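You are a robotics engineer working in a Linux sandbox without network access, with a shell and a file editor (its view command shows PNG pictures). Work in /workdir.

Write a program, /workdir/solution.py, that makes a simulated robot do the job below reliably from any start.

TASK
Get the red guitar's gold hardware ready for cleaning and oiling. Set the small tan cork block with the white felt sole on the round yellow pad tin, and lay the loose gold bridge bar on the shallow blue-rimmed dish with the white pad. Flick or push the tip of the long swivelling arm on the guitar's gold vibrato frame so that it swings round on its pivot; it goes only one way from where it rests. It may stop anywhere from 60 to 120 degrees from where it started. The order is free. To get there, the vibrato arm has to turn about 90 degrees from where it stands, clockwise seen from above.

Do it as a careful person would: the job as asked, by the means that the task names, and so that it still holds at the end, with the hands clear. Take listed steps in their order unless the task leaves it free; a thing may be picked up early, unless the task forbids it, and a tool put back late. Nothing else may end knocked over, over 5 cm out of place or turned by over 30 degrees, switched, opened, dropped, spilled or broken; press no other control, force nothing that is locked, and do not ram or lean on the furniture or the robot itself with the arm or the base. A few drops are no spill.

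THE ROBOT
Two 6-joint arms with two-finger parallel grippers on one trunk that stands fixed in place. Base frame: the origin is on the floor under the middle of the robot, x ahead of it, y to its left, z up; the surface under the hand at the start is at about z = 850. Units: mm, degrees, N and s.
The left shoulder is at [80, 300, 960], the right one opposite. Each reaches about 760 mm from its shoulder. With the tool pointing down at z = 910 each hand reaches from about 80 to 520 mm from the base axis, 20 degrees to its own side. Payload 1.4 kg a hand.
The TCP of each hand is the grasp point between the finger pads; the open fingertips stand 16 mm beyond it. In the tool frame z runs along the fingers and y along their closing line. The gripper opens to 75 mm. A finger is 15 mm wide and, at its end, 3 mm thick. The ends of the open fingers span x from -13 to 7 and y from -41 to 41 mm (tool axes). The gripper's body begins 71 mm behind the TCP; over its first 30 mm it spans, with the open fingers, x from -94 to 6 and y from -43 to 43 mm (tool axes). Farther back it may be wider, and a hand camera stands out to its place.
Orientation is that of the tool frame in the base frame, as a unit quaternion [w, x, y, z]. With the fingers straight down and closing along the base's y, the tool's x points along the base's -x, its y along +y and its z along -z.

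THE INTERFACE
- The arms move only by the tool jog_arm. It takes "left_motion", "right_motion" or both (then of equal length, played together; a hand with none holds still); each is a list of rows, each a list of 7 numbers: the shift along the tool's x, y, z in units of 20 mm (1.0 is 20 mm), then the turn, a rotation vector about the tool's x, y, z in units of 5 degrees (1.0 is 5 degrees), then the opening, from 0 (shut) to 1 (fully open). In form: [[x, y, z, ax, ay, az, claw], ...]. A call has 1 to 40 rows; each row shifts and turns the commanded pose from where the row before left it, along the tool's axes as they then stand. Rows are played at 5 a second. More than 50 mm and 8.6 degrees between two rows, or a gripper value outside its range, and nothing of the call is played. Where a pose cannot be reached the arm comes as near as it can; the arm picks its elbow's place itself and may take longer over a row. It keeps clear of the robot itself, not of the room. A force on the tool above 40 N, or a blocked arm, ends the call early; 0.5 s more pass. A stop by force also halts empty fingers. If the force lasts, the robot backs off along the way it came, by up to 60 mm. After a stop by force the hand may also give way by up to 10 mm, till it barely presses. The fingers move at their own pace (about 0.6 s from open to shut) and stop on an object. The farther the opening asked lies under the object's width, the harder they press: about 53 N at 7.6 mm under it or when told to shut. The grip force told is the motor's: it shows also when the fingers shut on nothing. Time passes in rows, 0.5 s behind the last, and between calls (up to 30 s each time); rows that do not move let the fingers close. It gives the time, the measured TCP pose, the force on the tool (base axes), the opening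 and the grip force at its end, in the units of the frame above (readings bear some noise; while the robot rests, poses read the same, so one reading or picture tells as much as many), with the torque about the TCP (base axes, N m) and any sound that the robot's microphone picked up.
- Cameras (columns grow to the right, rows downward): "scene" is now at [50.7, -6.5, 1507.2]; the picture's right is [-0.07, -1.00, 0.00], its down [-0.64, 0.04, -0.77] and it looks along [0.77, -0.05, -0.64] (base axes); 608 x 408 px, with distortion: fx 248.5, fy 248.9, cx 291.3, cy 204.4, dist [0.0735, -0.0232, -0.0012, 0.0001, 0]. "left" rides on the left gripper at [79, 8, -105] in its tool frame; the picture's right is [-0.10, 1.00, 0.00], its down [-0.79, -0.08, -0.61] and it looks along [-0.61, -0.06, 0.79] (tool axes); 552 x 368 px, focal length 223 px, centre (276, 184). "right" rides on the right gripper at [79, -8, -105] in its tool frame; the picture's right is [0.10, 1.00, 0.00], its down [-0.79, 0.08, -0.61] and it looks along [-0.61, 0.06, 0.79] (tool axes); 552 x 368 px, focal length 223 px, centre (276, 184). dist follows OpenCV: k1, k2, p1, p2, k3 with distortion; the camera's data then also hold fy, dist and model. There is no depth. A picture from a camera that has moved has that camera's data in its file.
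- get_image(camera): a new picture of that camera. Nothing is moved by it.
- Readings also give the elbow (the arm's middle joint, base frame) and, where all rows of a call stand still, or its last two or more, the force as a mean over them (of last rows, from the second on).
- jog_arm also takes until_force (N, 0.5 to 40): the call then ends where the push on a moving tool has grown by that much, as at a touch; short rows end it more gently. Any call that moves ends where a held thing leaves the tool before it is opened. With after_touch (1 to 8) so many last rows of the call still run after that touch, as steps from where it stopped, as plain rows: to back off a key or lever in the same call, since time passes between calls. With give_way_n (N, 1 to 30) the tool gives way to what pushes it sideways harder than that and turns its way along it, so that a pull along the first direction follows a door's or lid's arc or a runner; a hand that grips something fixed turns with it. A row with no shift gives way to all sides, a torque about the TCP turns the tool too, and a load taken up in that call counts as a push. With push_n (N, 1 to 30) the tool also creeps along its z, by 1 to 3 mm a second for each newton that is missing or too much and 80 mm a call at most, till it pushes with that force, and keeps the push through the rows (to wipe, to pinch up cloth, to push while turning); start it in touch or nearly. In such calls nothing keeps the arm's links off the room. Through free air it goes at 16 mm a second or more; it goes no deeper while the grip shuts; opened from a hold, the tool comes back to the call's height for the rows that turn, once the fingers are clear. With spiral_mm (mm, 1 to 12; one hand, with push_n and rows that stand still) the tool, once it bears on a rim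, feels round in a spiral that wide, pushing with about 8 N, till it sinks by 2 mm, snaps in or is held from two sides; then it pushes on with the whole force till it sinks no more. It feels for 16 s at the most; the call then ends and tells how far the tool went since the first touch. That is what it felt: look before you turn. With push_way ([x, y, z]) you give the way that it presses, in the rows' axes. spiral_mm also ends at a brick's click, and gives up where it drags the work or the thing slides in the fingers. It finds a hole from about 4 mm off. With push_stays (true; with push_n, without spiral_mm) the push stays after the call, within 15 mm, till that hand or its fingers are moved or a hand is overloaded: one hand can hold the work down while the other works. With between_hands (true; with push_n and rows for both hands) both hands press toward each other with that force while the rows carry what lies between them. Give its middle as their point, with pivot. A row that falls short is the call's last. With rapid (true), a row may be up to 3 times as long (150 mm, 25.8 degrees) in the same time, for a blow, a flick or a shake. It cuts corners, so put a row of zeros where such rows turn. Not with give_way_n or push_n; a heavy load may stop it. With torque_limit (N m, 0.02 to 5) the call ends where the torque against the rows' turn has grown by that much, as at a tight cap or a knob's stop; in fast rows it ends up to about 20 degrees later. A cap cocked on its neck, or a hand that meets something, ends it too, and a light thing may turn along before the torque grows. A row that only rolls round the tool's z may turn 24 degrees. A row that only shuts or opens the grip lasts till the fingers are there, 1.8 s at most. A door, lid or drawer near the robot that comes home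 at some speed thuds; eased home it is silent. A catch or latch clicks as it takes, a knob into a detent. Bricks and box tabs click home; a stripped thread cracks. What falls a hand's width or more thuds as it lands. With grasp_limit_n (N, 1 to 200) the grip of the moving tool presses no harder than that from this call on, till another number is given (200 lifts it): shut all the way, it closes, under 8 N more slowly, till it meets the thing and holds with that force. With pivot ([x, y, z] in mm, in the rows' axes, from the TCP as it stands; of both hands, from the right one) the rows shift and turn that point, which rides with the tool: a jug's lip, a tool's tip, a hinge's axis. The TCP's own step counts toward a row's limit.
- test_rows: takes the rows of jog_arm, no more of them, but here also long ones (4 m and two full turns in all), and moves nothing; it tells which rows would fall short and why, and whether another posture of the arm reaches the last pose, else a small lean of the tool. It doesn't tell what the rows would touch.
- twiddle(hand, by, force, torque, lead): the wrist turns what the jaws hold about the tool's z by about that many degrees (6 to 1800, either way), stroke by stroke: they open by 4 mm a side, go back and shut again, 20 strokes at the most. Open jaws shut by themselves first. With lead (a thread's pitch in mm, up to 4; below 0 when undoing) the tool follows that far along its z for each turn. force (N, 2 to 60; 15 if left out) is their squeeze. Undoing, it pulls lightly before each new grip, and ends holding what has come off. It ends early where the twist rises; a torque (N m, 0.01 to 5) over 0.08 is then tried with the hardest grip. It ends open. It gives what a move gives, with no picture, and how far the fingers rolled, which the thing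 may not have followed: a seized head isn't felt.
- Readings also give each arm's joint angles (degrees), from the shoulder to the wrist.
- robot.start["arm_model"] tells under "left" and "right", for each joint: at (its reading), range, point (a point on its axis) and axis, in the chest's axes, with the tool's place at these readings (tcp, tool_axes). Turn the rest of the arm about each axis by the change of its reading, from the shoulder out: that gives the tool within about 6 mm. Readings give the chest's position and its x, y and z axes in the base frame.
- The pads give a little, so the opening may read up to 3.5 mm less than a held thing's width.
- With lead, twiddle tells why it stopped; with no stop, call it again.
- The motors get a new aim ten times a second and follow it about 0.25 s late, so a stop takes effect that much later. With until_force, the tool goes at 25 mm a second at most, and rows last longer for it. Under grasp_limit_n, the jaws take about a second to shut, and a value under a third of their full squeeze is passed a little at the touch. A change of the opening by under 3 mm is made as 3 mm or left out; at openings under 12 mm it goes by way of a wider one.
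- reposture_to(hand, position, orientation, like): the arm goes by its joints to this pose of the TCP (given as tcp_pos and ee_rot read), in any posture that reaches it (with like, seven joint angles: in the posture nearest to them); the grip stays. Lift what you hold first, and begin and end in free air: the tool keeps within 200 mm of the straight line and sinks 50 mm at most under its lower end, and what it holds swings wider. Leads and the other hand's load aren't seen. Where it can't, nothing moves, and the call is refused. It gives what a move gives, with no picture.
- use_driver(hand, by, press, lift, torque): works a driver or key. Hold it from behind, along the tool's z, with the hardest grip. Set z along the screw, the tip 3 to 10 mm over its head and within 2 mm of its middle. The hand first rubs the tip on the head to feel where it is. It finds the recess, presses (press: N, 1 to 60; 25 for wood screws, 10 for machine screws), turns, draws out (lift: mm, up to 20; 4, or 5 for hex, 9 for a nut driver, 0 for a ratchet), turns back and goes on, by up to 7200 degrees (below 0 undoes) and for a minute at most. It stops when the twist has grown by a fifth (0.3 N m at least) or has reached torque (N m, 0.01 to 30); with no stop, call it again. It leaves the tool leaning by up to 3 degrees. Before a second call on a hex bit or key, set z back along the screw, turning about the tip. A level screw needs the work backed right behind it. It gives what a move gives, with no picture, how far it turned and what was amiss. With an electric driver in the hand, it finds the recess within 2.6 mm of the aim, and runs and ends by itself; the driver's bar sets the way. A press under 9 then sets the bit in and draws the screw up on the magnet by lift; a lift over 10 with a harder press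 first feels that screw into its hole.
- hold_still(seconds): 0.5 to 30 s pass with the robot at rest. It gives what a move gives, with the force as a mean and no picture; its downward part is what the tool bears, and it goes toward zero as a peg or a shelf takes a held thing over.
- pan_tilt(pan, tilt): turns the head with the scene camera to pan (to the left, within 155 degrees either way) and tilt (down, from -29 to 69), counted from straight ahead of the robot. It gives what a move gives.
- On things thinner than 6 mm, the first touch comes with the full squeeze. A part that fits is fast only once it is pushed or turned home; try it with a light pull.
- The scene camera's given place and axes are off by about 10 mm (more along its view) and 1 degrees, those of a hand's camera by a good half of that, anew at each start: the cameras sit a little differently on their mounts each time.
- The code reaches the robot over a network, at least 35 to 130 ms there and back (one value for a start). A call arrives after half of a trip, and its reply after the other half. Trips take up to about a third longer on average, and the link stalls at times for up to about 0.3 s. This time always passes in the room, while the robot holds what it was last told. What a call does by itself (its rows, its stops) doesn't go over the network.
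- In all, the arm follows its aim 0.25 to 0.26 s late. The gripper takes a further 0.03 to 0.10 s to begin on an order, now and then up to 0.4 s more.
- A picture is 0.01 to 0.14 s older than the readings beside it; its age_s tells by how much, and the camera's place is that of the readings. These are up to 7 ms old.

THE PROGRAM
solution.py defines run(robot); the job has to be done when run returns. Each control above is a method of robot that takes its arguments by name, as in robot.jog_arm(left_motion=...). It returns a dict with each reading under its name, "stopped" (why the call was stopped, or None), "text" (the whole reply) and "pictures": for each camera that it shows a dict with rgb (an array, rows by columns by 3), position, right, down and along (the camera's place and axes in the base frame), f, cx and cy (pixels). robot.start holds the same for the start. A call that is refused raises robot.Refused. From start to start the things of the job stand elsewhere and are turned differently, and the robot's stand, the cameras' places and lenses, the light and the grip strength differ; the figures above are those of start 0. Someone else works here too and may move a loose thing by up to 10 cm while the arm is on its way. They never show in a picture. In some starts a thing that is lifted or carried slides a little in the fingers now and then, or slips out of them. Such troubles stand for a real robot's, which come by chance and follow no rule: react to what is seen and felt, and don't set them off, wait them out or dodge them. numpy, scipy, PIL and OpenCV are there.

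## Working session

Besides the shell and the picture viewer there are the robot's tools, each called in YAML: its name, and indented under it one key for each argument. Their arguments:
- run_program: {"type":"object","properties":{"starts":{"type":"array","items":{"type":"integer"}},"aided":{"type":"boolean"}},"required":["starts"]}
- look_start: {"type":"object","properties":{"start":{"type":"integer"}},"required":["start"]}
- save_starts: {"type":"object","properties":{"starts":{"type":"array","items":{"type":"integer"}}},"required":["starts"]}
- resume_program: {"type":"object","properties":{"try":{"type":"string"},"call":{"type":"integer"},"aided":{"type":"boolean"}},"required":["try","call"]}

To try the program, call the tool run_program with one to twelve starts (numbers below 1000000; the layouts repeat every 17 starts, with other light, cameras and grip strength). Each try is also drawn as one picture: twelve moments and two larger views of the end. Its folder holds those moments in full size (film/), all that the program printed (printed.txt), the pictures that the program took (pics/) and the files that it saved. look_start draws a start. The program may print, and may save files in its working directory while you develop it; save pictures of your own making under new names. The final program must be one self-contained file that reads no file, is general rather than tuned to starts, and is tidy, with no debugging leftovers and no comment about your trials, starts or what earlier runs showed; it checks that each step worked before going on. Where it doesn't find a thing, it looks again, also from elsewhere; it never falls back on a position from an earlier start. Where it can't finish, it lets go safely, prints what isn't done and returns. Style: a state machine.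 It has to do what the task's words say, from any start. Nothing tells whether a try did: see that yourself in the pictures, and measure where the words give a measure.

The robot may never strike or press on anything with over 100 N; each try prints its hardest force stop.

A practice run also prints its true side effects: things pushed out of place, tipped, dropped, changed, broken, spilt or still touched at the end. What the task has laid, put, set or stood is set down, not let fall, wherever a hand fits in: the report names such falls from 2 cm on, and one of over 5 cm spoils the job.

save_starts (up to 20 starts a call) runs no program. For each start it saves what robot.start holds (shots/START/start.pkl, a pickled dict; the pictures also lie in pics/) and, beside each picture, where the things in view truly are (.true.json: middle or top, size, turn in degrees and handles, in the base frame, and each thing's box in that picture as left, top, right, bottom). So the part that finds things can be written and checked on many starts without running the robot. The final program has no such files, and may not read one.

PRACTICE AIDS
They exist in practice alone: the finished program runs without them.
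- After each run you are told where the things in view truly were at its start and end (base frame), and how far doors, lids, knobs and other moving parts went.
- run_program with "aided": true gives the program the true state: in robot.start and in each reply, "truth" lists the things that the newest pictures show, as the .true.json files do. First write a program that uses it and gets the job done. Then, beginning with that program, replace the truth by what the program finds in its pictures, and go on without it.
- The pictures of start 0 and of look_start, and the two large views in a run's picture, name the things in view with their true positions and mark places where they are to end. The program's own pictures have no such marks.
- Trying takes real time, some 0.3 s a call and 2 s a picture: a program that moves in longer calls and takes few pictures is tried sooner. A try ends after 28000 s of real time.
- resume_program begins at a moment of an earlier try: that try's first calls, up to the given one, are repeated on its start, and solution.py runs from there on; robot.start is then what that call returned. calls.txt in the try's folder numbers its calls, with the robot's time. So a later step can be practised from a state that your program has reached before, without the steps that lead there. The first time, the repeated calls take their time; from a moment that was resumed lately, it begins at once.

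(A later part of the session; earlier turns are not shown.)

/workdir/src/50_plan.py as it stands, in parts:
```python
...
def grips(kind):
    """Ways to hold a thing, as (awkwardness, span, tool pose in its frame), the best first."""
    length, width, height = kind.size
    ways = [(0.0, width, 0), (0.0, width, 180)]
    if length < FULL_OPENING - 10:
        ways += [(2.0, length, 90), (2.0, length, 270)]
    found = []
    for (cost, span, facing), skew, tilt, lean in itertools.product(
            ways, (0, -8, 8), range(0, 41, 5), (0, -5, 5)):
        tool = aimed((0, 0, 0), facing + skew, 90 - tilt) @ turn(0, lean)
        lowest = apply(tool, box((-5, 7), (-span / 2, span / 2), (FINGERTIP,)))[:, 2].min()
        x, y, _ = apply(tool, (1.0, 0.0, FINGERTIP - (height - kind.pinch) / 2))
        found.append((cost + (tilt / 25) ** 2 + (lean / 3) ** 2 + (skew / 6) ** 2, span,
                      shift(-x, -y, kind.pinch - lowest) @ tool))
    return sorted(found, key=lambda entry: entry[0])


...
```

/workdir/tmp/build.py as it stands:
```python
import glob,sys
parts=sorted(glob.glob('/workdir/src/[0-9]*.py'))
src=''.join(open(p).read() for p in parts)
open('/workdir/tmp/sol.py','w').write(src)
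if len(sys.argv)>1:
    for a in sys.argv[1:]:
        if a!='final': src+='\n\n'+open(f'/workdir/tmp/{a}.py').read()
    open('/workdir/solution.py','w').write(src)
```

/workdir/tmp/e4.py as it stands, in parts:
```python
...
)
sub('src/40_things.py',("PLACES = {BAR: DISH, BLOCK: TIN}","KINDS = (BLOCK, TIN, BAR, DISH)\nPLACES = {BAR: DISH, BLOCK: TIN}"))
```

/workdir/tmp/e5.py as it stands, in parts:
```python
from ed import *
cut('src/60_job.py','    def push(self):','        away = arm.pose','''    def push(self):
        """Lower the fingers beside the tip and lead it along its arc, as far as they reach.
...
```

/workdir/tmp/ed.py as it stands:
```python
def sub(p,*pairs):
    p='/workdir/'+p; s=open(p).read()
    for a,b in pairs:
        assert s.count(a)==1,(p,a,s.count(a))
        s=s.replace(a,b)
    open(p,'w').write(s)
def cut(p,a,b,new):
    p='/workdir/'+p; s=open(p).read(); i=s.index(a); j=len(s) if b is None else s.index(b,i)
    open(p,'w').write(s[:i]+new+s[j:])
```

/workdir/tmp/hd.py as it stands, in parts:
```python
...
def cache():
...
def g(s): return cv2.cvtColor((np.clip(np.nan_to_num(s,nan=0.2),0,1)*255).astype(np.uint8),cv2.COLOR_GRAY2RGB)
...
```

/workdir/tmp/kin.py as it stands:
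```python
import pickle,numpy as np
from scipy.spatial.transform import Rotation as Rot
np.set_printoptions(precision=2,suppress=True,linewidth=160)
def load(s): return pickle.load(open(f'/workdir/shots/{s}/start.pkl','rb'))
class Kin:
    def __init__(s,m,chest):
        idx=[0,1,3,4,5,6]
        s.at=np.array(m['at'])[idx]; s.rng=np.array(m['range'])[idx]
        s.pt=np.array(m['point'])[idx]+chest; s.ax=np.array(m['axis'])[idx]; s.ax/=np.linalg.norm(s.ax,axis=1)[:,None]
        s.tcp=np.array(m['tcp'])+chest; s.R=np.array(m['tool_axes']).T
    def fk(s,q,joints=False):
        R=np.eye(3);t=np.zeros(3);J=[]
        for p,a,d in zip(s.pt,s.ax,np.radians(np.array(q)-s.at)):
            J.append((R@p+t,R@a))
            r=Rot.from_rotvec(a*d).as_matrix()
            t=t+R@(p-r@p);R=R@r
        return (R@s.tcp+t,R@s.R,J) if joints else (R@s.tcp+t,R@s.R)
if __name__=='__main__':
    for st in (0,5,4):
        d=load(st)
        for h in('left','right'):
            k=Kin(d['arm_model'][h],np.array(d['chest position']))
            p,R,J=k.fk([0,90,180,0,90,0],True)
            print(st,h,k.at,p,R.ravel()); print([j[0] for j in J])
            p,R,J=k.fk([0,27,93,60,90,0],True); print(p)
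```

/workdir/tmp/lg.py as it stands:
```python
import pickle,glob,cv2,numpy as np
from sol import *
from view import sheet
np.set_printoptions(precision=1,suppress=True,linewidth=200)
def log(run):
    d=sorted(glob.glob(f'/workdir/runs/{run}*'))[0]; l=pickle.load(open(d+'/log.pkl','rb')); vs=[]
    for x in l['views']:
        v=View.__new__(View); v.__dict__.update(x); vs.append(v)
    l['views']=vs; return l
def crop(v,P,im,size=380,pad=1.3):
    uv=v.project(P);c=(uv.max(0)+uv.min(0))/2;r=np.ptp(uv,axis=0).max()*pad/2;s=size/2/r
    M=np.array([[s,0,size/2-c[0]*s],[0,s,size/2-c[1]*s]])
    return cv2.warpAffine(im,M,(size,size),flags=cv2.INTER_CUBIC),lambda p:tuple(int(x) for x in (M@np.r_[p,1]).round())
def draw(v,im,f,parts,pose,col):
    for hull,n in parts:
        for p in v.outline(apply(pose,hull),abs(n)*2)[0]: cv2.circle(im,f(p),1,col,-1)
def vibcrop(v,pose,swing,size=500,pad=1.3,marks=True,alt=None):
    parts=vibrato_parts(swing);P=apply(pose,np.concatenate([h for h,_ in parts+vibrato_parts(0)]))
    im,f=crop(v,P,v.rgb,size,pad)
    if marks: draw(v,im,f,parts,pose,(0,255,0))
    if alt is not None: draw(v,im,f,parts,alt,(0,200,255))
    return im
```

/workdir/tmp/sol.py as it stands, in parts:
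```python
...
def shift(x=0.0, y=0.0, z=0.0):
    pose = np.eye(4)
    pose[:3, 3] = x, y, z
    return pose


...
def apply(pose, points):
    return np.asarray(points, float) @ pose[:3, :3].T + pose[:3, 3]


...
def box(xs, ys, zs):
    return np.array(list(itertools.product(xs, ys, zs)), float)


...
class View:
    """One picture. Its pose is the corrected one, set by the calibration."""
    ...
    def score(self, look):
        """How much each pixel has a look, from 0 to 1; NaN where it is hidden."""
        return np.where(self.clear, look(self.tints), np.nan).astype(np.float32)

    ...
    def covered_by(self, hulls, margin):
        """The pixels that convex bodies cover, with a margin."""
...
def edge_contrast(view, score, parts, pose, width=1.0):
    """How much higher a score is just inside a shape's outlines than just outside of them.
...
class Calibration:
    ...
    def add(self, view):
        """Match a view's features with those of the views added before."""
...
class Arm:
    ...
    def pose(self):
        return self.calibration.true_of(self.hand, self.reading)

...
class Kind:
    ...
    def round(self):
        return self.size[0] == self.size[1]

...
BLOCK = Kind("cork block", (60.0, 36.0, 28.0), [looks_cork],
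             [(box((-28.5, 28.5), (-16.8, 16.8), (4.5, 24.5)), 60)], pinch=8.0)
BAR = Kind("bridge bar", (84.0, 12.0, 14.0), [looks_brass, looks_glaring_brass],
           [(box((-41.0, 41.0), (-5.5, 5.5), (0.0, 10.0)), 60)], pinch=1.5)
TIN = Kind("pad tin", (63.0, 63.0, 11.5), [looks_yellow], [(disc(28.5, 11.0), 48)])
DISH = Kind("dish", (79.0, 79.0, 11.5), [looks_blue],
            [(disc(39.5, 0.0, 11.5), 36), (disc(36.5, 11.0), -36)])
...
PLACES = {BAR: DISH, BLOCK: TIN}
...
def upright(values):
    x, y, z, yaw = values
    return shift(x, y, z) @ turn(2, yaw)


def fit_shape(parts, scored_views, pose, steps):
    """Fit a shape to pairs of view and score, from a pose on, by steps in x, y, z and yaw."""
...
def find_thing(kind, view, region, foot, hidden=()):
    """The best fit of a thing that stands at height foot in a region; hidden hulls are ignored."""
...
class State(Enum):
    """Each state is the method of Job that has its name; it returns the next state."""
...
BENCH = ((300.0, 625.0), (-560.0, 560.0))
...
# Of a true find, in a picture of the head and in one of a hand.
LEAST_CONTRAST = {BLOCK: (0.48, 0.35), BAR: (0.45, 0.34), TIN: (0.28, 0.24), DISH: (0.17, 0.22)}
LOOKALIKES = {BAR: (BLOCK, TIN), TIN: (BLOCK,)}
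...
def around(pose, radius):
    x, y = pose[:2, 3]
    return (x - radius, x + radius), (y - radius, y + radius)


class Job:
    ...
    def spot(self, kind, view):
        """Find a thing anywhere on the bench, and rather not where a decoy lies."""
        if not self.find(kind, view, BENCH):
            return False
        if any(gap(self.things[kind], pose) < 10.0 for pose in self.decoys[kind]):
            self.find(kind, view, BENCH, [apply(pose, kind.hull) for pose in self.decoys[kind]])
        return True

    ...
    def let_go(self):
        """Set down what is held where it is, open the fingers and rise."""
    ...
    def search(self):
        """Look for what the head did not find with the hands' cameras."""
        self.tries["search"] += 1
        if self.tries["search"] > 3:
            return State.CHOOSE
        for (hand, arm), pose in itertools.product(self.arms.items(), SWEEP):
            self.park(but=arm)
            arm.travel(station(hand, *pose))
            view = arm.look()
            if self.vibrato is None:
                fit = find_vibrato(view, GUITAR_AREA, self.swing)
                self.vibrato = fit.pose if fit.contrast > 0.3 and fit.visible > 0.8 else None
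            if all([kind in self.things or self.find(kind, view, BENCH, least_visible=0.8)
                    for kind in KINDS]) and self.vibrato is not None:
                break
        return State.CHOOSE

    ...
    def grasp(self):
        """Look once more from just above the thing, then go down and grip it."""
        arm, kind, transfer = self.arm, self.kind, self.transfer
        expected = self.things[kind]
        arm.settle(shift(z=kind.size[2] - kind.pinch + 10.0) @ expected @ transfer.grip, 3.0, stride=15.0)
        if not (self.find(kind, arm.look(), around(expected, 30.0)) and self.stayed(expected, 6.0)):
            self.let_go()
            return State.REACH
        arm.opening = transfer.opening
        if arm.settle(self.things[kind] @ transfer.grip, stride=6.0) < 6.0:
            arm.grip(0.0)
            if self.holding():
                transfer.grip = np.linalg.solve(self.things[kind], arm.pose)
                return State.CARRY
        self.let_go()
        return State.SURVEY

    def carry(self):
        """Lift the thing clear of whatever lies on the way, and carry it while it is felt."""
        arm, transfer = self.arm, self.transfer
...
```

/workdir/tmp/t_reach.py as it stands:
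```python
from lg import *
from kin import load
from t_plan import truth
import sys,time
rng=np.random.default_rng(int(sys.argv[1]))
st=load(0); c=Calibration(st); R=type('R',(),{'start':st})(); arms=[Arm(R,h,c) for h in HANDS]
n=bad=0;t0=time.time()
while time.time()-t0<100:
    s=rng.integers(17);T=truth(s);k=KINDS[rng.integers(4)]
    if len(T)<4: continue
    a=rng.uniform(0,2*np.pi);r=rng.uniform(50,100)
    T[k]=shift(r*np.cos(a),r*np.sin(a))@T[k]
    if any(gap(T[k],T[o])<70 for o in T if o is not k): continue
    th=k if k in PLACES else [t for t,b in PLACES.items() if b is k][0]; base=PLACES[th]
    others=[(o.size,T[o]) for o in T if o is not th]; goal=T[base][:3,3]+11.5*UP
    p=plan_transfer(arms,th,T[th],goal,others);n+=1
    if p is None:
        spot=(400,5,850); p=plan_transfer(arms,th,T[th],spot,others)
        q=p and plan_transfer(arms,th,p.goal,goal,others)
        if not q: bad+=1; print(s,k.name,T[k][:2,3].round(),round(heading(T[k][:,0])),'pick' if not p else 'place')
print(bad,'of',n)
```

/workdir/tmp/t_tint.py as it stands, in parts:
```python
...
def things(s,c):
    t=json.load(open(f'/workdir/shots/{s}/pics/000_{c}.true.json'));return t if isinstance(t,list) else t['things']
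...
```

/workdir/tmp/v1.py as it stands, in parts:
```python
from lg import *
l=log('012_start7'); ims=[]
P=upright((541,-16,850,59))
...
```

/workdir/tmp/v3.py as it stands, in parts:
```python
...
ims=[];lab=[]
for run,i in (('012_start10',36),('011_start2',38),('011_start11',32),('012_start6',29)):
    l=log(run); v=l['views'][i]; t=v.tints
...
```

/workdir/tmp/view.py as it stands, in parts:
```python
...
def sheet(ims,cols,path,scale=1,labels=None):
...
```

```bash
cd /workdir/tmp; python3 - <<'E'
from ed import *
sub('src/50_plan.py',("ways, (0, -8, 8), range(0, 41, 5)","ways, range(-24, 25, 8), range(0, 41, 5)"))
E
python3 build.py hook; (OMP_NUM_THREADS=1 python3 t_reach.py 1 > d1.txt &); OMP_NUM_THREADS=1 python3 t_reach.py 2; sleep 4; cat d1.txt
```

```text
7 bridge bar [616.  35.] -121 pick
7 bridge bar [609.  15.] -121 pick
8 cork block [631. -19.] 56 pick
8 cork block [614.  -3.] 56 pick
4 of 856
7 bridge bar [602.  38.] -121 pick
7 bridge bar [594.  66.] -121 pick
11 bridge bar [617. -32.] 126 pick
7 bridge bar [619.  23.] -121 pick
11 bridge bar [607. -26.] 126 pick
5 of 875
```

```bash
cd /workdir/tmp; python3 - <<'E'
from ed import *
sub('src/50_plan.py',("ways, range(-24, 25, 8), range(0, 41, 5)","ways, (0, -8, 8), range(0, 41, 5)"))
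E
cat > hook3.py <<'E'
_run0 = run
def run(robot):
    G = globals(); ft, fv, reach0, carry0 = G['find_thing'], G['find_vibrato'], Job.reach, Job.carry
    S = dict(searched=False, carried=set())
    def find_thing_(kind, view, region, foot, hidden=()):
        fit = ft(kind, view, region, foot, hidden)
        if kind is DISH and view.camera == 'scene' and not S['searched']: fit.contrast = 0.0
        if kind is BAR and view.camera == 'scene' and region == BENCH:
            other = ft(kind, view, ((590, 625), (150, 420)), foot, hidden)
            if other.visible > 0.8 and other.contrast > 0.3 and not S['carried']: other.contrast = 0.95; return other
        return fit
    def find_vibrato_(view, *a):
        fit = fv(view, *a)
        if view.camera == 'scene' and not S['searched']: fit.contrast = 0.0
        return fit
    G['find_thing'], G['find_vibrato'] = find_thing_, find_vibrato_
    search0 = Job.search
    def search(self): S['searched'] = True; return search0(self)
    def carry(self):
        if self.kind not in S['carried']:
            S['carried'].add(self.kind); d = shift(-30.0, 65.0 if self.kind is BAR else -65.0)
            self.things[PLACES[self.kind]] = d @ self.things[PLACES[self.kind]]; self.transfer.goal = d @ self.transfer.goal
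        return carry0(self)
    Job.search, Job.carry = search, carry
    _run0(robot)
E
python3 build.py hook hook3
```

```text
(no output)
```

run_program:
  starts: [122,119]
  aided: true

```text
start 122: the program ran to its end; ended at 250 s after 177 calls; force stops 0; side effects: none; picture: runs/018_start122/film.png
truly, at the start (base frame, mm): felt polishing block middle [467.0, 17.0, 864.0], turned 53.0 degrees; oil pad tin middle [507.0, -78.0, 856.0], turned 150.0 degrees; gold guitar bridge middle [528.0, 151.0, 857.0], turned -5.0 degrees; alcohol pad dish middle [411.0, 177.0, 856.0], turned 159.0 degrees; vibrato arm middle [813.0, 79.0, 942.0], turned to 0.0 degrees (shut 0.0, open 130.0); guitar pick middle [448.0, -350.0, 851.0], turned -90.0 degrees; gold control knob middle [598.0, 272.0, 857.0], turned -90.0 degrees; guitar pick middle [596.0, -221.0, 851.0], turned 40.0 degrees; gold control knob middle [620.0, 310.0, 857.0], turned -90.0 degrees; soldering block middle [620.0, -385.0, 859.0], turned -90.0 degrees; gold control knob middle [400.0, 30.0, 857.0], turned -90.0 degrees; guitar pick middle [692.0, -279.0, 853.0], turned 110.0 degrees; felt oil dauber middle [610.0, 530.0, 877.0], turned -55.0 degrees; tone link middle [747.0, 248.0, 905.0]; guitar pick middle [750.0, -297.0, 853.0], turned -15.0 degrees; neck tone pot middle [762.0, 277.0, 914.0], turned -118.0 degrees
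truly, at the end (base frame, mm): felt polishing block middle [509.0, -78.0, 875.0], turned 45.0 degrees; oil pad tin middle [507.0, -78.0, 856.0], turned 150.0 degrees; gold guitar bridge middle [409.0, 177.0, 868.0], turned 0.0 degrees; alcohol pad dish middle [411.0, 177.0, 856.0], turned 159.0 degrees; vibrato arm middle [822.0, 143.0, 942.0], turned to 81.0 degrees (shut 0.0, open 130.0); guitar pick middle [448.0, -350.0, 851.0], turned -90.0 degrees; soldering block middle [620.0, -385.0, 859.0], turned -90.0 degrees; felt oil dauber middle [610.0, 530.0, 877.0], turned -55.0 degrees; gold control knob middle [598.0, 272.0, 857.0], turned -90.0 degrees; gold control knob middle [635.0, 380.0, 857.0], turned -90.0 degrees; gold control knob middle [620.0, 310.0, 857.0], turned -90.0 degrees; guitar pick middle [596.0, -221.0, 851.0], turned 40.0 degrees; brass wool tip cleaner middle [650.0, -570.0, 863.0], turned -90.0 degrees; guitar pick middle [692.0, -279.0, 853.0], turned 110.0 degrees; gold control knob middle [400.0, 30.0, 857.0], turned -90.0 degrees; soldering iron middle [719.0, -470.0, 898.0], turned 180.0 degrees
truly, parts that move: vibrato arm turns from 0 (shut) to 130 (open) degrees: 0 at the start, 0 to 81 on the way, 81 at the end; bridge tone pot shaft turns from 0 (shut) to 300 (open) degrees: 205 at the start, 205 to 205 on the way, 205 at the end; neck tone pot shaft turns from 0 (shut) to 300 (open) degrees: 95 at the start, 95 to 95 on the way, 95 at the end; bridge volume pot shaft turns from 0 (shut) to 300 (open) degrees: 260 at the start, 260 to 260 on the way, 260 at the end; vibrato rocker turns from -2 (shut) to 12 (open) degrees: -0 at the start, -0.1 to 0.9 on the way, 0.2 at the end
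CaSuSeChAiPuGaSuChReSuChReSuChReGrCaPlCaPlSuChReGrCaPlCaPlSuChFi t 249.9 swing 84

start 119: the program ran to its end; ended at 328 s after 212 calls; force stops 0; side effects: none; picture: runs/018_start119/film.png
truly, at the start (base frame, mm): felt polishing block middle [494.0, -92.0, 864.0], turned 25.0 degrees; oil pad tin middle [479.0, -271.0, 856.0], turned -111.0 degrees; gold guitar bridge middle [462.0, -25.0, 857.0], turned 20.0 degrees; alcohol pad dish middle [476.0, 188.0, 856.0], turned -147.0 degrees; vibrato arm middle [813.0, -21.0, 942.0], turned to 0.0 degrees (shut 0.0, open 130.0); guitar pick middle [448.0, -450.0, 851.0], turned -90.0 degrees; guitar pick middle [596.0, -321.0, 851.0], turned 40.0 degrees; gold control knob middle [400.0, -70.0, 857.0], turned -90.0 degrees; gold control knob middle [598.0, 172.0, 857.0], turned -90.0 degrees; gold control knob middle [635.0, 280.0, 857.0], turned -90.0 degrees; gold control knob middle [620.0, 210.0, 857.0], turned -90.0 degrees; soldering block middle [620.0, -485.0, 859.0], turned -90.0 degrees; tone link middle [747.0, 148.0, 905.0]; neck tone pot middle [762.0, 177.0, 914.0], turned -118.0 degrees; meter key middle [742.0, 508.0, 875.0], slid to -0.0 (shut 0.0, open 2.0); gauss meter middle [774.0, 515.0, 863.0], turned -78.0 degrees
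truly, at the end (base frame, mm): felt polishing block middle [477.0, -271.0, 875.0], turned 0.0 degrees; oil pad tin middle [479.0, -271.0, 856.0], turned -111.0 degrees; gold guitar bridge middle [476.0, 190.0, 868.0], turned 60.0 degrees; alcohol pad dish middle [476.0, 188.0, 856.0], turned -147.0 degrees; vibrato arm middle [821.0, 43.0, 942.0], turned to 80.4 degrees (shut 0.0, open 130.0); guitar pick middle [448.0, -450.0, 851.0], turned -90.0 degrees; felt oil dauber middle [610.0, 430.0, 877.0], turned -55.0 degrees; guitar pick middle [596.0, -321.0, 851.0], turned 40.0 degrees; soldering block middle [620.0, -485.0, 859.0], turned -90.0 degrees; gold control knob middle [635.0, 280.0, 857.0], turned -90.0 degrees; gold control knob middle [400.0, -70.0, 857.0], turned -90.0 degrees; gold control knob middle [620.0, 210.0, 857.0], turned -90.0 degrees; guitar pick middle [692.0, -379.0, 853.0], turned 110.0 degrees; gold control knob middle [598.0, 172.0, 857.0], turned -90.0 degrees; brass wool tip cleaner middle [650.0, -670.0, 863.0], turned -90.0 degrees; gauss meter middle [774.0, 515.0, 863.0], turned -78.0 degrees
truly, parts that move: vibrato arm turns from 0 (shut) to 130 (open) degrees: 0 at the start, 0 to 80.4 on the way, 80.4 at the end; meter key slides from 0 (shut) to 2 (open) mm: -0 at the start, -0 to -0 on the way, -0 at the end; neck tone pot shaft turns from 0 (shut) to 300 (open) degrees: 95 at the start, 95 to 95 on the way, 95 at the end; bridge tone pot shaft turns from 0 (shut) to 300 (open) degrees: 205 at the start, 205 to 205 on the way, 205 at the end; vibrato rocker turns from -2 (shut) to 12 (open) degrees: -0 at the start, -0.4 to 0.3 on the way, 0.2 at the end; bridge volume pot shaft turns from 0 (shut) to 300 (open) degrees: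 260 at the start, 260 to 260 on the way, 260 at the end
CaSuSeChAiPuGaSuChAiPuGaSuChReGrSuChReGrSuChReGrSuChReGrCaPlCaPlSuChReGrCaSuChReGrCaPlSuChFi t 327.8 swing 84
```

```bash
cd /workdir/runs; awk '/^REACH/{p=1} p' 018_start119/log.txt | grep -v '^   mv\|c 0.[01]\|^CHOOSE' | sed 's/  */ /g; s/np.float64//' | cut -c1-170 | awk '/^SURVEY/{s=1;print;next} /^[A-Z]/{s=0} !s||/bridge/' | head -100; grep -A14 '^SEARCH' 018_start122/log.txt | grep -v '   mv'
```

```text
REACH call 111 t 163.4 cpu 36
 plan bridge bar ('left', (5.6), 12.0, 'tilt 40', '[470.5 188.1 861.5] 45')
 view 32 left
 find bridge bar [610.9 194.8 850. ] 60 c 0.34 v 1.00
GRASP call 113 t 167.5 cpu 37
 settle [1. 1.3 0.8]
 view 33 left
 find bridge bar [610.1 195.9 850. ] 62 c 0.39 v 1.00
 settle [-0.7 0.1 -0.8]
 grip 0.0 -> 0.0 40.9 [604.8 191.5 865.8]
 grip 32.0 -> 32.0 0.1 [605. 191.4 866.5]
 grip 75.0 -> 74.8 0.1 [604.3 191.1 933.8]
SURVEY call 124 t 190.7 cpu 37
 find bridge bar [602.1 190.7 850. ] 56 c 0.95 v 1.00
REACH call 127 t 194.5 cpu 39
 plan bridge bar ('left', (5.6), 12.0, 'tilt 40', '[470.5 187.9 861.5] 45')
 view 35 left
 find bridge bar [610. 194.1 850. ] 60 c 0.35 v 1.00
GRASP call 129 t 198.8 cpu 39
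 settle [-0.5 0.5 0.8]
 view 36 left
 find bridge bar [610.2 196. 850. ] 62 c 0.39 v 1.00
 settle [ 2.8 -0.8 10.6]
 grip 75.0 -> 75.0 0.0 [607.9 189.9 933.5]
SURVEY call 138 t 218.8 cpu 39
 find bridge bar [602.7 191.4 850. ] 57 c 0.95 v 1.00
REACH call 141 t 222.4 cpu 41
 plan bridge bar ('left', (5.9), 12.0, 'tilt 40', '[470.5 188.1 861.5] 45')
 view 38 left
 find bridge bar [610.5 194.7 850. ] 60 c 0.37 v 1.00
GRASP call 143 t 226.6 cpu 41
 settle [-1. 1. 1.6]
 view 39 left
 find bridge bar [610.5 196.3 850. ] 62 c 0.40 v 1.00
 settle [ 0.4 -0.5 1.3]
 grip 0.0 -> 0.0 40.9 [607.6 190.5 871.4]
 grip 32.0 -> 32.0 0.1 [607.6 190.5 871.4]
 grip 75.0 -> 74.8 0.0 [605.3 188.9 937.7]
SURVEY call 154 t 249.6 cpu 42
 find bridge bar [604.3 193.8 850. ] 56 c 0.95 v 1.00
REACH call 157 t 253.4 cpu 43
 plan cork block ('right', (0.4), 36.0, 'tilt 15', '[ 475. -268.9 861.5] 0')
 view 41 right
 find cork block [491.4 -92.7 850. ] 25 c 0.80 v 1.00
GRASP call 159 t 257.6 cpu 43
 settle [-1. 0.3 -1.8]
 view 42 right
 find cork block [492.6 -93.7 850. ] 25 c 0.80 v 1.00
 settle [ 0.7 -1. 0.4]
 grip 0.0 -> 35.2 53.0 [492.5 -94.8 875.7]
CARRY call 163 t 262.1 cpu 43
 settle [-1.1 -0.7 -2. ]
PLACE call 165 t 266.6 cpu 43
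 view 43 right
 find pad tin [ 477.5 -269.8 850. ] 0 c 0.88 v 0.77
CARRY call 166 t 266.6 cpu 43
 settle [0. 0. 1.1]
PLACE call 167 t 268.1 cpu 43
 view 44 right
 find pad tin [ 475.8 -269.7 850. ] 0 c 0.46 v 0.46
 settle [-0.1 0.4 -0. ]
 settle [-0.1 -0.3 1. ]
 grip 56.0 -> 56.0 0.0 [ 473.1 -270.4 885.3]
 grip 75.0 -> 75.0 0.1 [ 472.9 -269.9 947.9]
SURVEY call 173 t 274.4 cpu 44
 find bridge bar [457.2 -23.2 850. ] 20 c 0.79 v 1.00
REACH call 176 t 277.3 cpu 45
 plan bridge bar ('left', (1.7), 12.0, 'tilt 30', '[470.5 187.9 861.5] 45')
 view 46 left
 find bridge bar [463.3 -22.5 850. ] 21 c 0.63 v 1.00
GRASP call 178 t 282.1 cpu 46
 settle [ 0.5 -1.7 1.5]
 view 47 left
 find bridge bar [463.2 -21.6 850. ] 21 c 0.59 v 1.00
 settle [ 0.3 -0.2 0.8]
 grip 0.0 -> 10.8 53.4 [458.7 -22.8 869.2]
CARRY call 184 t 289.0 cpu 46
 !! 185 left joints allow a turn about the tool's z of: [180.0, -50.0] ; stopped in row 4 (left hand): the held thing left the tool; the commanded pose is now the measure
 settle [-1.1 0.8 -1. ]
 grip 32.0 -> 32.0 0.1 [457.6 -21.9 897.9]
 grip 75.0 -> 75.0 0.1 [456.3 -22.4 937.3]
SURVEY call 188 t 294.3 cpu 46
 find bridge bar [454.1 -24.6 850. ] 35 c 0.86 v 1.00
REACH call 191 t 298.5 cpu 48
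 plan bridge bar ('left', (3.0), 12.0, 'tilt 30', '[470.5 188.1 861.5] 60')
 view 49 left
 find bridge bar [459.1 -25.9 850. ] 35 c 0.67 v 1.00
GRASP call 193 t 303.7 cpu 48
 settle [-0.4 -1.2 0.9]
 view 50 left
 find bridge bar [459.1 -25.4 850. ] 36 c 0.60 v 1.00
 settle [-1.1 1.4 -0.3]
 grip 0.0 -> 10.8 53.0 [454. -27.2 868.3]
CARRY call 200 t 311.0 cpu 49
 settle [-0.8 1.4 -1.3]
PLACE call 202 t 316.3 cpu 49
 view 51 left
 find dish [476.1 189.6 850. ] 0 c 0.55 v 0.86
 settle [ 0.6 -0.4 -1.6]
 settle [ 0.8 0.9 -0.2]
SEARCH call 44 t 58.8 cpu 17
  view 19 left
  findvib [610.9 297.8 940. ] -36 c 0.19
  find dish [410.1 176.9 850. ] 0 c 0.61 v 0.89
  view 20 left
  findvib [613.8 290.2 940. ] -29 c 0.15
  view 21 left
  findvib [850.3 105.7 940. ] -113 c 0.65
  view 22 left
  findvib [844.9 112.4 940. ] -110 c 0.29
```

```bash
cd /workdir/tmp; cat > v5.py <<'E'
from hd import *
ims=[];lab=[]
for run,i,P in (('018_start119',32,None),('018_start119',39,None),('011_start5',35,None),('011_start2',36,None),('012_start7',30,upright((542,-17,850,58))),('009_start0',30,None)):
    l=log(run); v=l['views'][i]
    P=v.things['bridge bar'] if P is None else P
    f=find_thing(BAR,v,around(P,30),850)
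    for im in (v.rgb,g(v.score(looks_glaring_brass))):
        im,ff=crop(v,apply(f.pose,BAR.hull),im,210,1.4); draw(v,im,ff,BAR.parts,f.pose,(0,255,0)); ims.append(im); lab.append('%s %.2f'%(run[4:],f.contrast))
    print(run,i,[[round(float(np.nanmean(edge_contrast(v,v.score(k),BAR.parts,f.pose,w))),2) for w in (1.3,2,3,4)] for k in BAR.looks])
sheet(ims,6,'o.png',labels=lab)
E
python3 v5.py
```

```text
018_start119 32 [[0.33, 0.41, 0.49, 0.55], [0.34, 0.42, 0.5, 0.55]]
018_start119 39 [[0.37, 0.47, 0.57, 0.65], [0.4, 0.5, 0.59, 0.65]]
011_start5 35 [[0.52, 0.7, 0.79, 0.84], [0.52, 0.7, 0.79, 0.85]]
011_start2 36 [[0.53, 0.7, 0.8, 0.85], [0.53, 0.7, 0.8, 0.85]]
012_start7 30 [[0.21, 0.33, 0.35, 0.44], [0.55, 0.68, 0.72, 0.78]]
009_start0 30 [[0.45, 0.51, 0.66, 0.68], [0.55, 0.62, 0.78, 0.8]]
```

View /workdir/tmp/o.png

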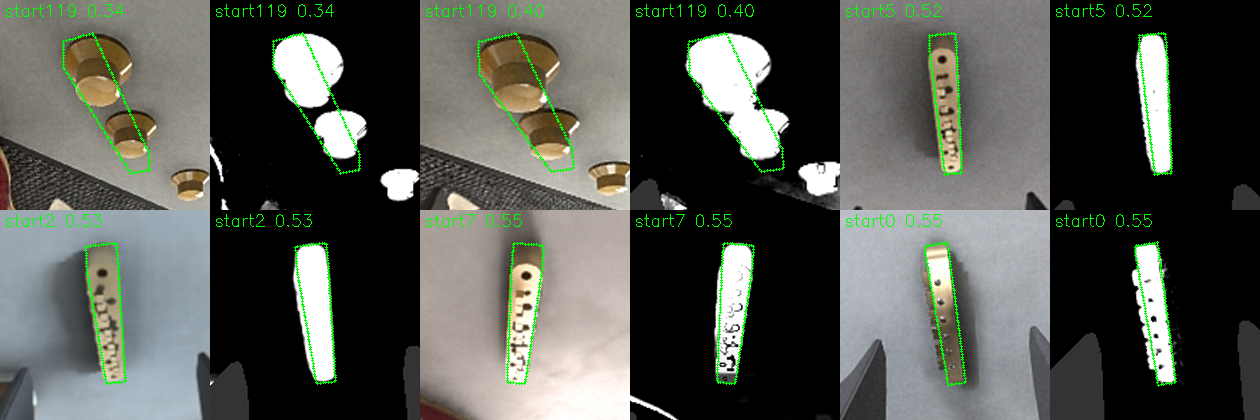

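```bash
cd /workdir/tmp; cat > t_m.py <<'E'
from hd import *
import re,dataclasses
S=[]
for d in sorted(glob.glob('/workdir/runs/0*_start*/log.txt')):
    run=d.split('/')[-2]
    if run<'009' or run[:3] in('016','017'): continue
    l=log(run); txt=open(d).read().split('\n')
    for k,line in enumerate(txt):
        if line.startswith('  view') and not line.endswith('scene') and txt[k+1].startswith('  find bridge'):
            v=l['views'][int(line.split()[1])]; f=find_thing(BAR,v,around(v.things['bridge bar'],25),850)
            if f.contrast>0.28 and f.visible>.9: S.append((v,f.pose,f.pose[0,3]>590,[v.score(k) for k in BAR.looks]))
D=cache(); H=[]
for s in D:
    if s in (9,111,128): continue
    p,found,false=D[s]; v=View('scene',p); sc=[v.score(k) for k in BAR.looks]
    for x in sc: x[v.covered_by([apply(found[o.name],o.hull) for o in (BLOCK,TIN)],1)]=np.nan
    H+=[(v,found[BAR.name],False,sc),(v,false,True,sc)]
for w,h,L in ((5.5,10,41),(6,10,41.5),(6,12,41.5),(6.4,10,42),(6.4,12,42)):
    parts=[(box((-L,L),(-w,w),(0,h)),60)]; out=f'{w} {h}'
    for X in (S,H):
        r=np.array([(max(fit_shape(parts,[(v,s)],P,(2,2,0,3)).merit for s in sc),f) for v,P,f,sc in X])
        t=np.sort(r[r[:,1]==0,0]); f=np.sort(r[r[:,1]==1,0])
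        out+=f' | true {t[:3].round(2).tolist()} med {np.median(t):.2f} false {f[-2:].round(2).tolist()}'
    print(out)
E
python3 t_m.py
```

```text
5.5 10 | true [0.48, 0.52, 0.53] med 0.63 false [0.39, 0.4] | true [0.64, 0.69, 0.74] med 0.86 false [0.64, 0.64]
6 10 | true [0.57, 0.59, 0.62] med 0.71 false [0.4, 0.4] | true [0.63, 0.64, 0.73] med 0.85 false [0.64, 0.64]
6 12 | true [0.52, 0.57, 0.58] med 0.70 false [0.35, 0.36] | true [0.64, 0.64, 0.71] med 0.83 false [0.64, 0.64]
6.4 10 | true [0.5, 0.53, 0.53] med 0.72 false [0.4, 0.4] | true [0.62, 0.64, 0.7] med 0.83 false [0.64, 0.64]
6.4 12 | true [0.45, 0.48, 0.48] med 0.71 false [0.35, 0.35] | true [0.6, 0.63, 0.67] med 0.81 false [0.63, 0.64]
```

```bash
cd /workdir/tmp; for s in 122 119; do awk '/^SEARCH/{p=1} /^CHOOSE/{p=0} p' ../runs/018_start$s/log.txt | grep 'find' | sed 's/  */ /g' | tr '\n' ';'; echo; done; cat > e6.py <<'E'
from ed import *
sub('src/40_things.py',("box((-41.0, 41.0), (-5.5, 5.5), (0.0, 10.0))","box((-41.5, 41.5), (-6.0, 6.0), (0.0, 11.0))"))
sub('src/60_job.py',("BAR: (0.45, 0.34)","BAR: (0.45, 0.43)"),
 ("pose) < 10.0 for pose in self.decoys","pose) < 20.0 for pose in self.decoys"),
 ("fit.contrast > 0.3 and fit.visible > 0.8 else None","fit.merit > 0.35 else None"),
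 ("""                return State.CARRY
        self.let_go()
        return State.SURVEY

    def carry""","""                return State.CARRY
        self.decoys[kind].append(self.things[kind])
        self.let_go()
        return State.SURVEY

    def carry"""))
E
python3 e6.py; python3 build.py hook; awk 'length>104' sol.py; python3 -m pyflakes sol.py 2>&1 | head; sed -n '/^class State/,/^    def free_spot/p' sol.py
```

```text
 findvib [610.9 297.8 940. ] -36 c 0.19; find dish [410.1 176.9 850. ] 0 c 0.61 v 0.89; findvib [613.8 290.2 940. ] -29 c 0.15; findvib [850.3 105.7 940. ] -113 c 0.65; findvib [844.9 112.4 940. ] -110 c 0.29; findvib [836.3 114.7 940. ] -105 c 0.22; findvib [831.5 108.9 940. ] -108 c 0.21; findvib [839.6 104.2 940. ] -111 c 0.39;
 findvib [607.4 208.1 940. ] -33 c 0.32; find dish [473.4 190.1 850. ] 0 c 0.61 v 0.75; findvib [612.4 212. 940. ] -32 c 0.25; find dish [472.9 189.9 850. ] 0 c 0.66 v 1.00; findvib [836.6 18.1 940. ] -109 c 0.47;
        elbow = np.array([min(joints[2], inverse(self.hand, self.calibration.true_of(self.hand, tool))[2])
        arm.settle(shift(z=kind.size[2] - kind.pinch + 10.0) @ expected @ transfer.grip, 3.0, stride=15.0)
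python3.13: No module named pyflakes
class State(Enum):
    """Each state is the method of Job that has its name; it returns the next state."""
    (CALIBRATE, SURVEY, SEARCH, CHOOSE, AIM, PUSH, GAUGE,
     REACH, GRASP, CARRY, PLACE, FINISH, DONE) = range(13)


BENCH = ((300.0, 625.0), (-560.0, 560.0))
GUITAR_AREA = ((600.0, 1000.0), (-450.0, 450.0))
HEAD_POSES = ((0.0, 46.0), (20.0, 50.0), (-20.0, 50.0), (0.0, 36.0))
# For the left hand: x, y, z, direction, pitch and roll. The right hand mirrors them.
PARK = (330.0, 420.0, 990.0, 20.0, 80.0, 0.0)
SWEEP = ((380.0, 260.0, 960.0, -10.0, 82.0, 0.0), (450.0, 190.0, 950.0, -20.0, 72.0, 45.0),
         (480.0, 130.0, 990.0, -28.0, 55.0, 85.0), (560.0, 170.0, 1030.0, -15.0, 35.0, 40.0),
         (500.0, 230.0, 1000.0, -5.0, 45.0, -10.0), (520.0, 110.0, 950.0, -30.0, 58.0, -30.0),
         (410.0, 130.0, 990.0, -18.0, 62.0, -80.0))
# Of a true find, in a picture of the head and in one of a hand.
LEAST_CONTRAST = {BLOCK: (0.48, 0.35), BAR: (0.45, 0.43), TIN: (0.28, 0.24), DISH: (0.17, 0.22)}
LOOKALIKES = {BAR: (BLOCK, TIN), TIN: (BLOCK,)}
CENTRED = 14.0                  # how far off its place's middle a thing may end
SWING_AIM, SWING_GOOD = 82.0, (70.0, 112.0)
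PUSH_HEIGHTS = (2.5, 4.5, 0.0)  # of the fingers over the tip: the next one after each miss
MOST_TRIES = 12


def station(hand, x, y, z, direction, pitch, roll):
    side = SIDE[hand]
    return aimed((x, side * y, z), side * direction, pitch, side * roll)


def around(pose, radius):
    x, y = pose[:2, 3]
    return (x - radius, x + radius), (y - radius, y + radius)


class Job:
    def __init__(self, robot):
        self.robot = robot
        self.calibration = Calibration(robot.start)
        self.arms = {hand: Arm(robot, hand, self.calibration) for hand in HANDS}
        self.things = {}            # the pose of each kind as last seen
        self.decoys = {kind: [] for kind in KINDS}      # finds that did not bear out
        self.overview = None        # the newest picture of the head
        self.vibrato, self.swing = None, 0.0
        self.tries = Counter()
        self.kind = self.transfer = self.arm = None

    def run(self):
        state = State.CALIBRATE
        while state is not State.DONE:
            try:
                state = getattr(self, state.name.lower())()
            except self.robot.Refused as refusal:
                print(f"A call was refused: {refusal}")
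                state = State.DONE if state is State.FINISH else State.FINISH

    # ------------------------------------------------------------------ seeing

    def look_with_head(self, pan, tilt):
        self.robot.pan_tilt(pan=pan, tilt=tilt)
        picture = self.robot.get_image(camera="scene")["pictures"]["scene"]
        return self.calibration.correct(View("scene", picture))

    def hulls(self, *kinds):
        return [apply(self.things[kind], kind.hull) for kind in kinds if kind in self.things]

    def find(self, kind, view, region, hidden=(), least_visible=0.3, strictness=1.0):
        """Look for a thing in a view and note its pose; False if it does not show there."""
        hidden = list(hidden) + self.hulls(*LOOKALIKES.get(kind, ()))
        fit = find_thing(kind, view, region, TABLE_Z, hidden)
        for base in PLACES.values() if kind in PLACES else ():
            at, radius = self.things.get(base), base.size[0] / 2
            if at is not None and (base is PLACES[kind] or gap(fit.pose, at) < radius + 10.0):
                on_top = find_thing(kind, view, around(at, 25.0), TABLE_Z + base.size[2], hidden)
                if gap(on_top.pose, at) < radius - 5.0 and on_top.merit > 0.75 * fit.merit:
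                    fit = on_top
        least_contrast = strictness * LEAST_CONTRAST[kind][view.camera in HANDS]
        if fit.contrast < least_contrast or fit.visible < least_visible:
            return False
        self.things[kind] = fit.pose
        return True

    def spot(self, kind, view):
        """Find a thing anywhere on the bench, and rather not where a decoy lies."""
        if not self.find(kind, view, BENCH):
            return False
        if any(gap(self.things[kind], pose) < 20.0 for pose in self.decoys[kind]):
            self.find(kind, view, BENCH, [apply(pose, kind.hull) for pose in self.decoys[kind]])
        return True

    def stayed(self, expected, tolerance):
        """Whether the thing was seen close to a pose; keeps its frame the same way round."""
        seen = self.things[self.kind]
        if seen[:2, 0] @ expected[:2, 0] < 0:
            seen = self.things[self.kind] = seen @ turn(2, 180.0)
        step = step_between(expected, seen)
        return np.linalg.norm(step[:3]) < tolerance and abs(step[5]) < tolerance

    def in_place(self, kind):
        base = PLACES[kind]
        return (kind in self.things and base in self.things
                and gap(self.things[kind], self.things[base]) < CENTRED)

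    def free_spot(self):
```

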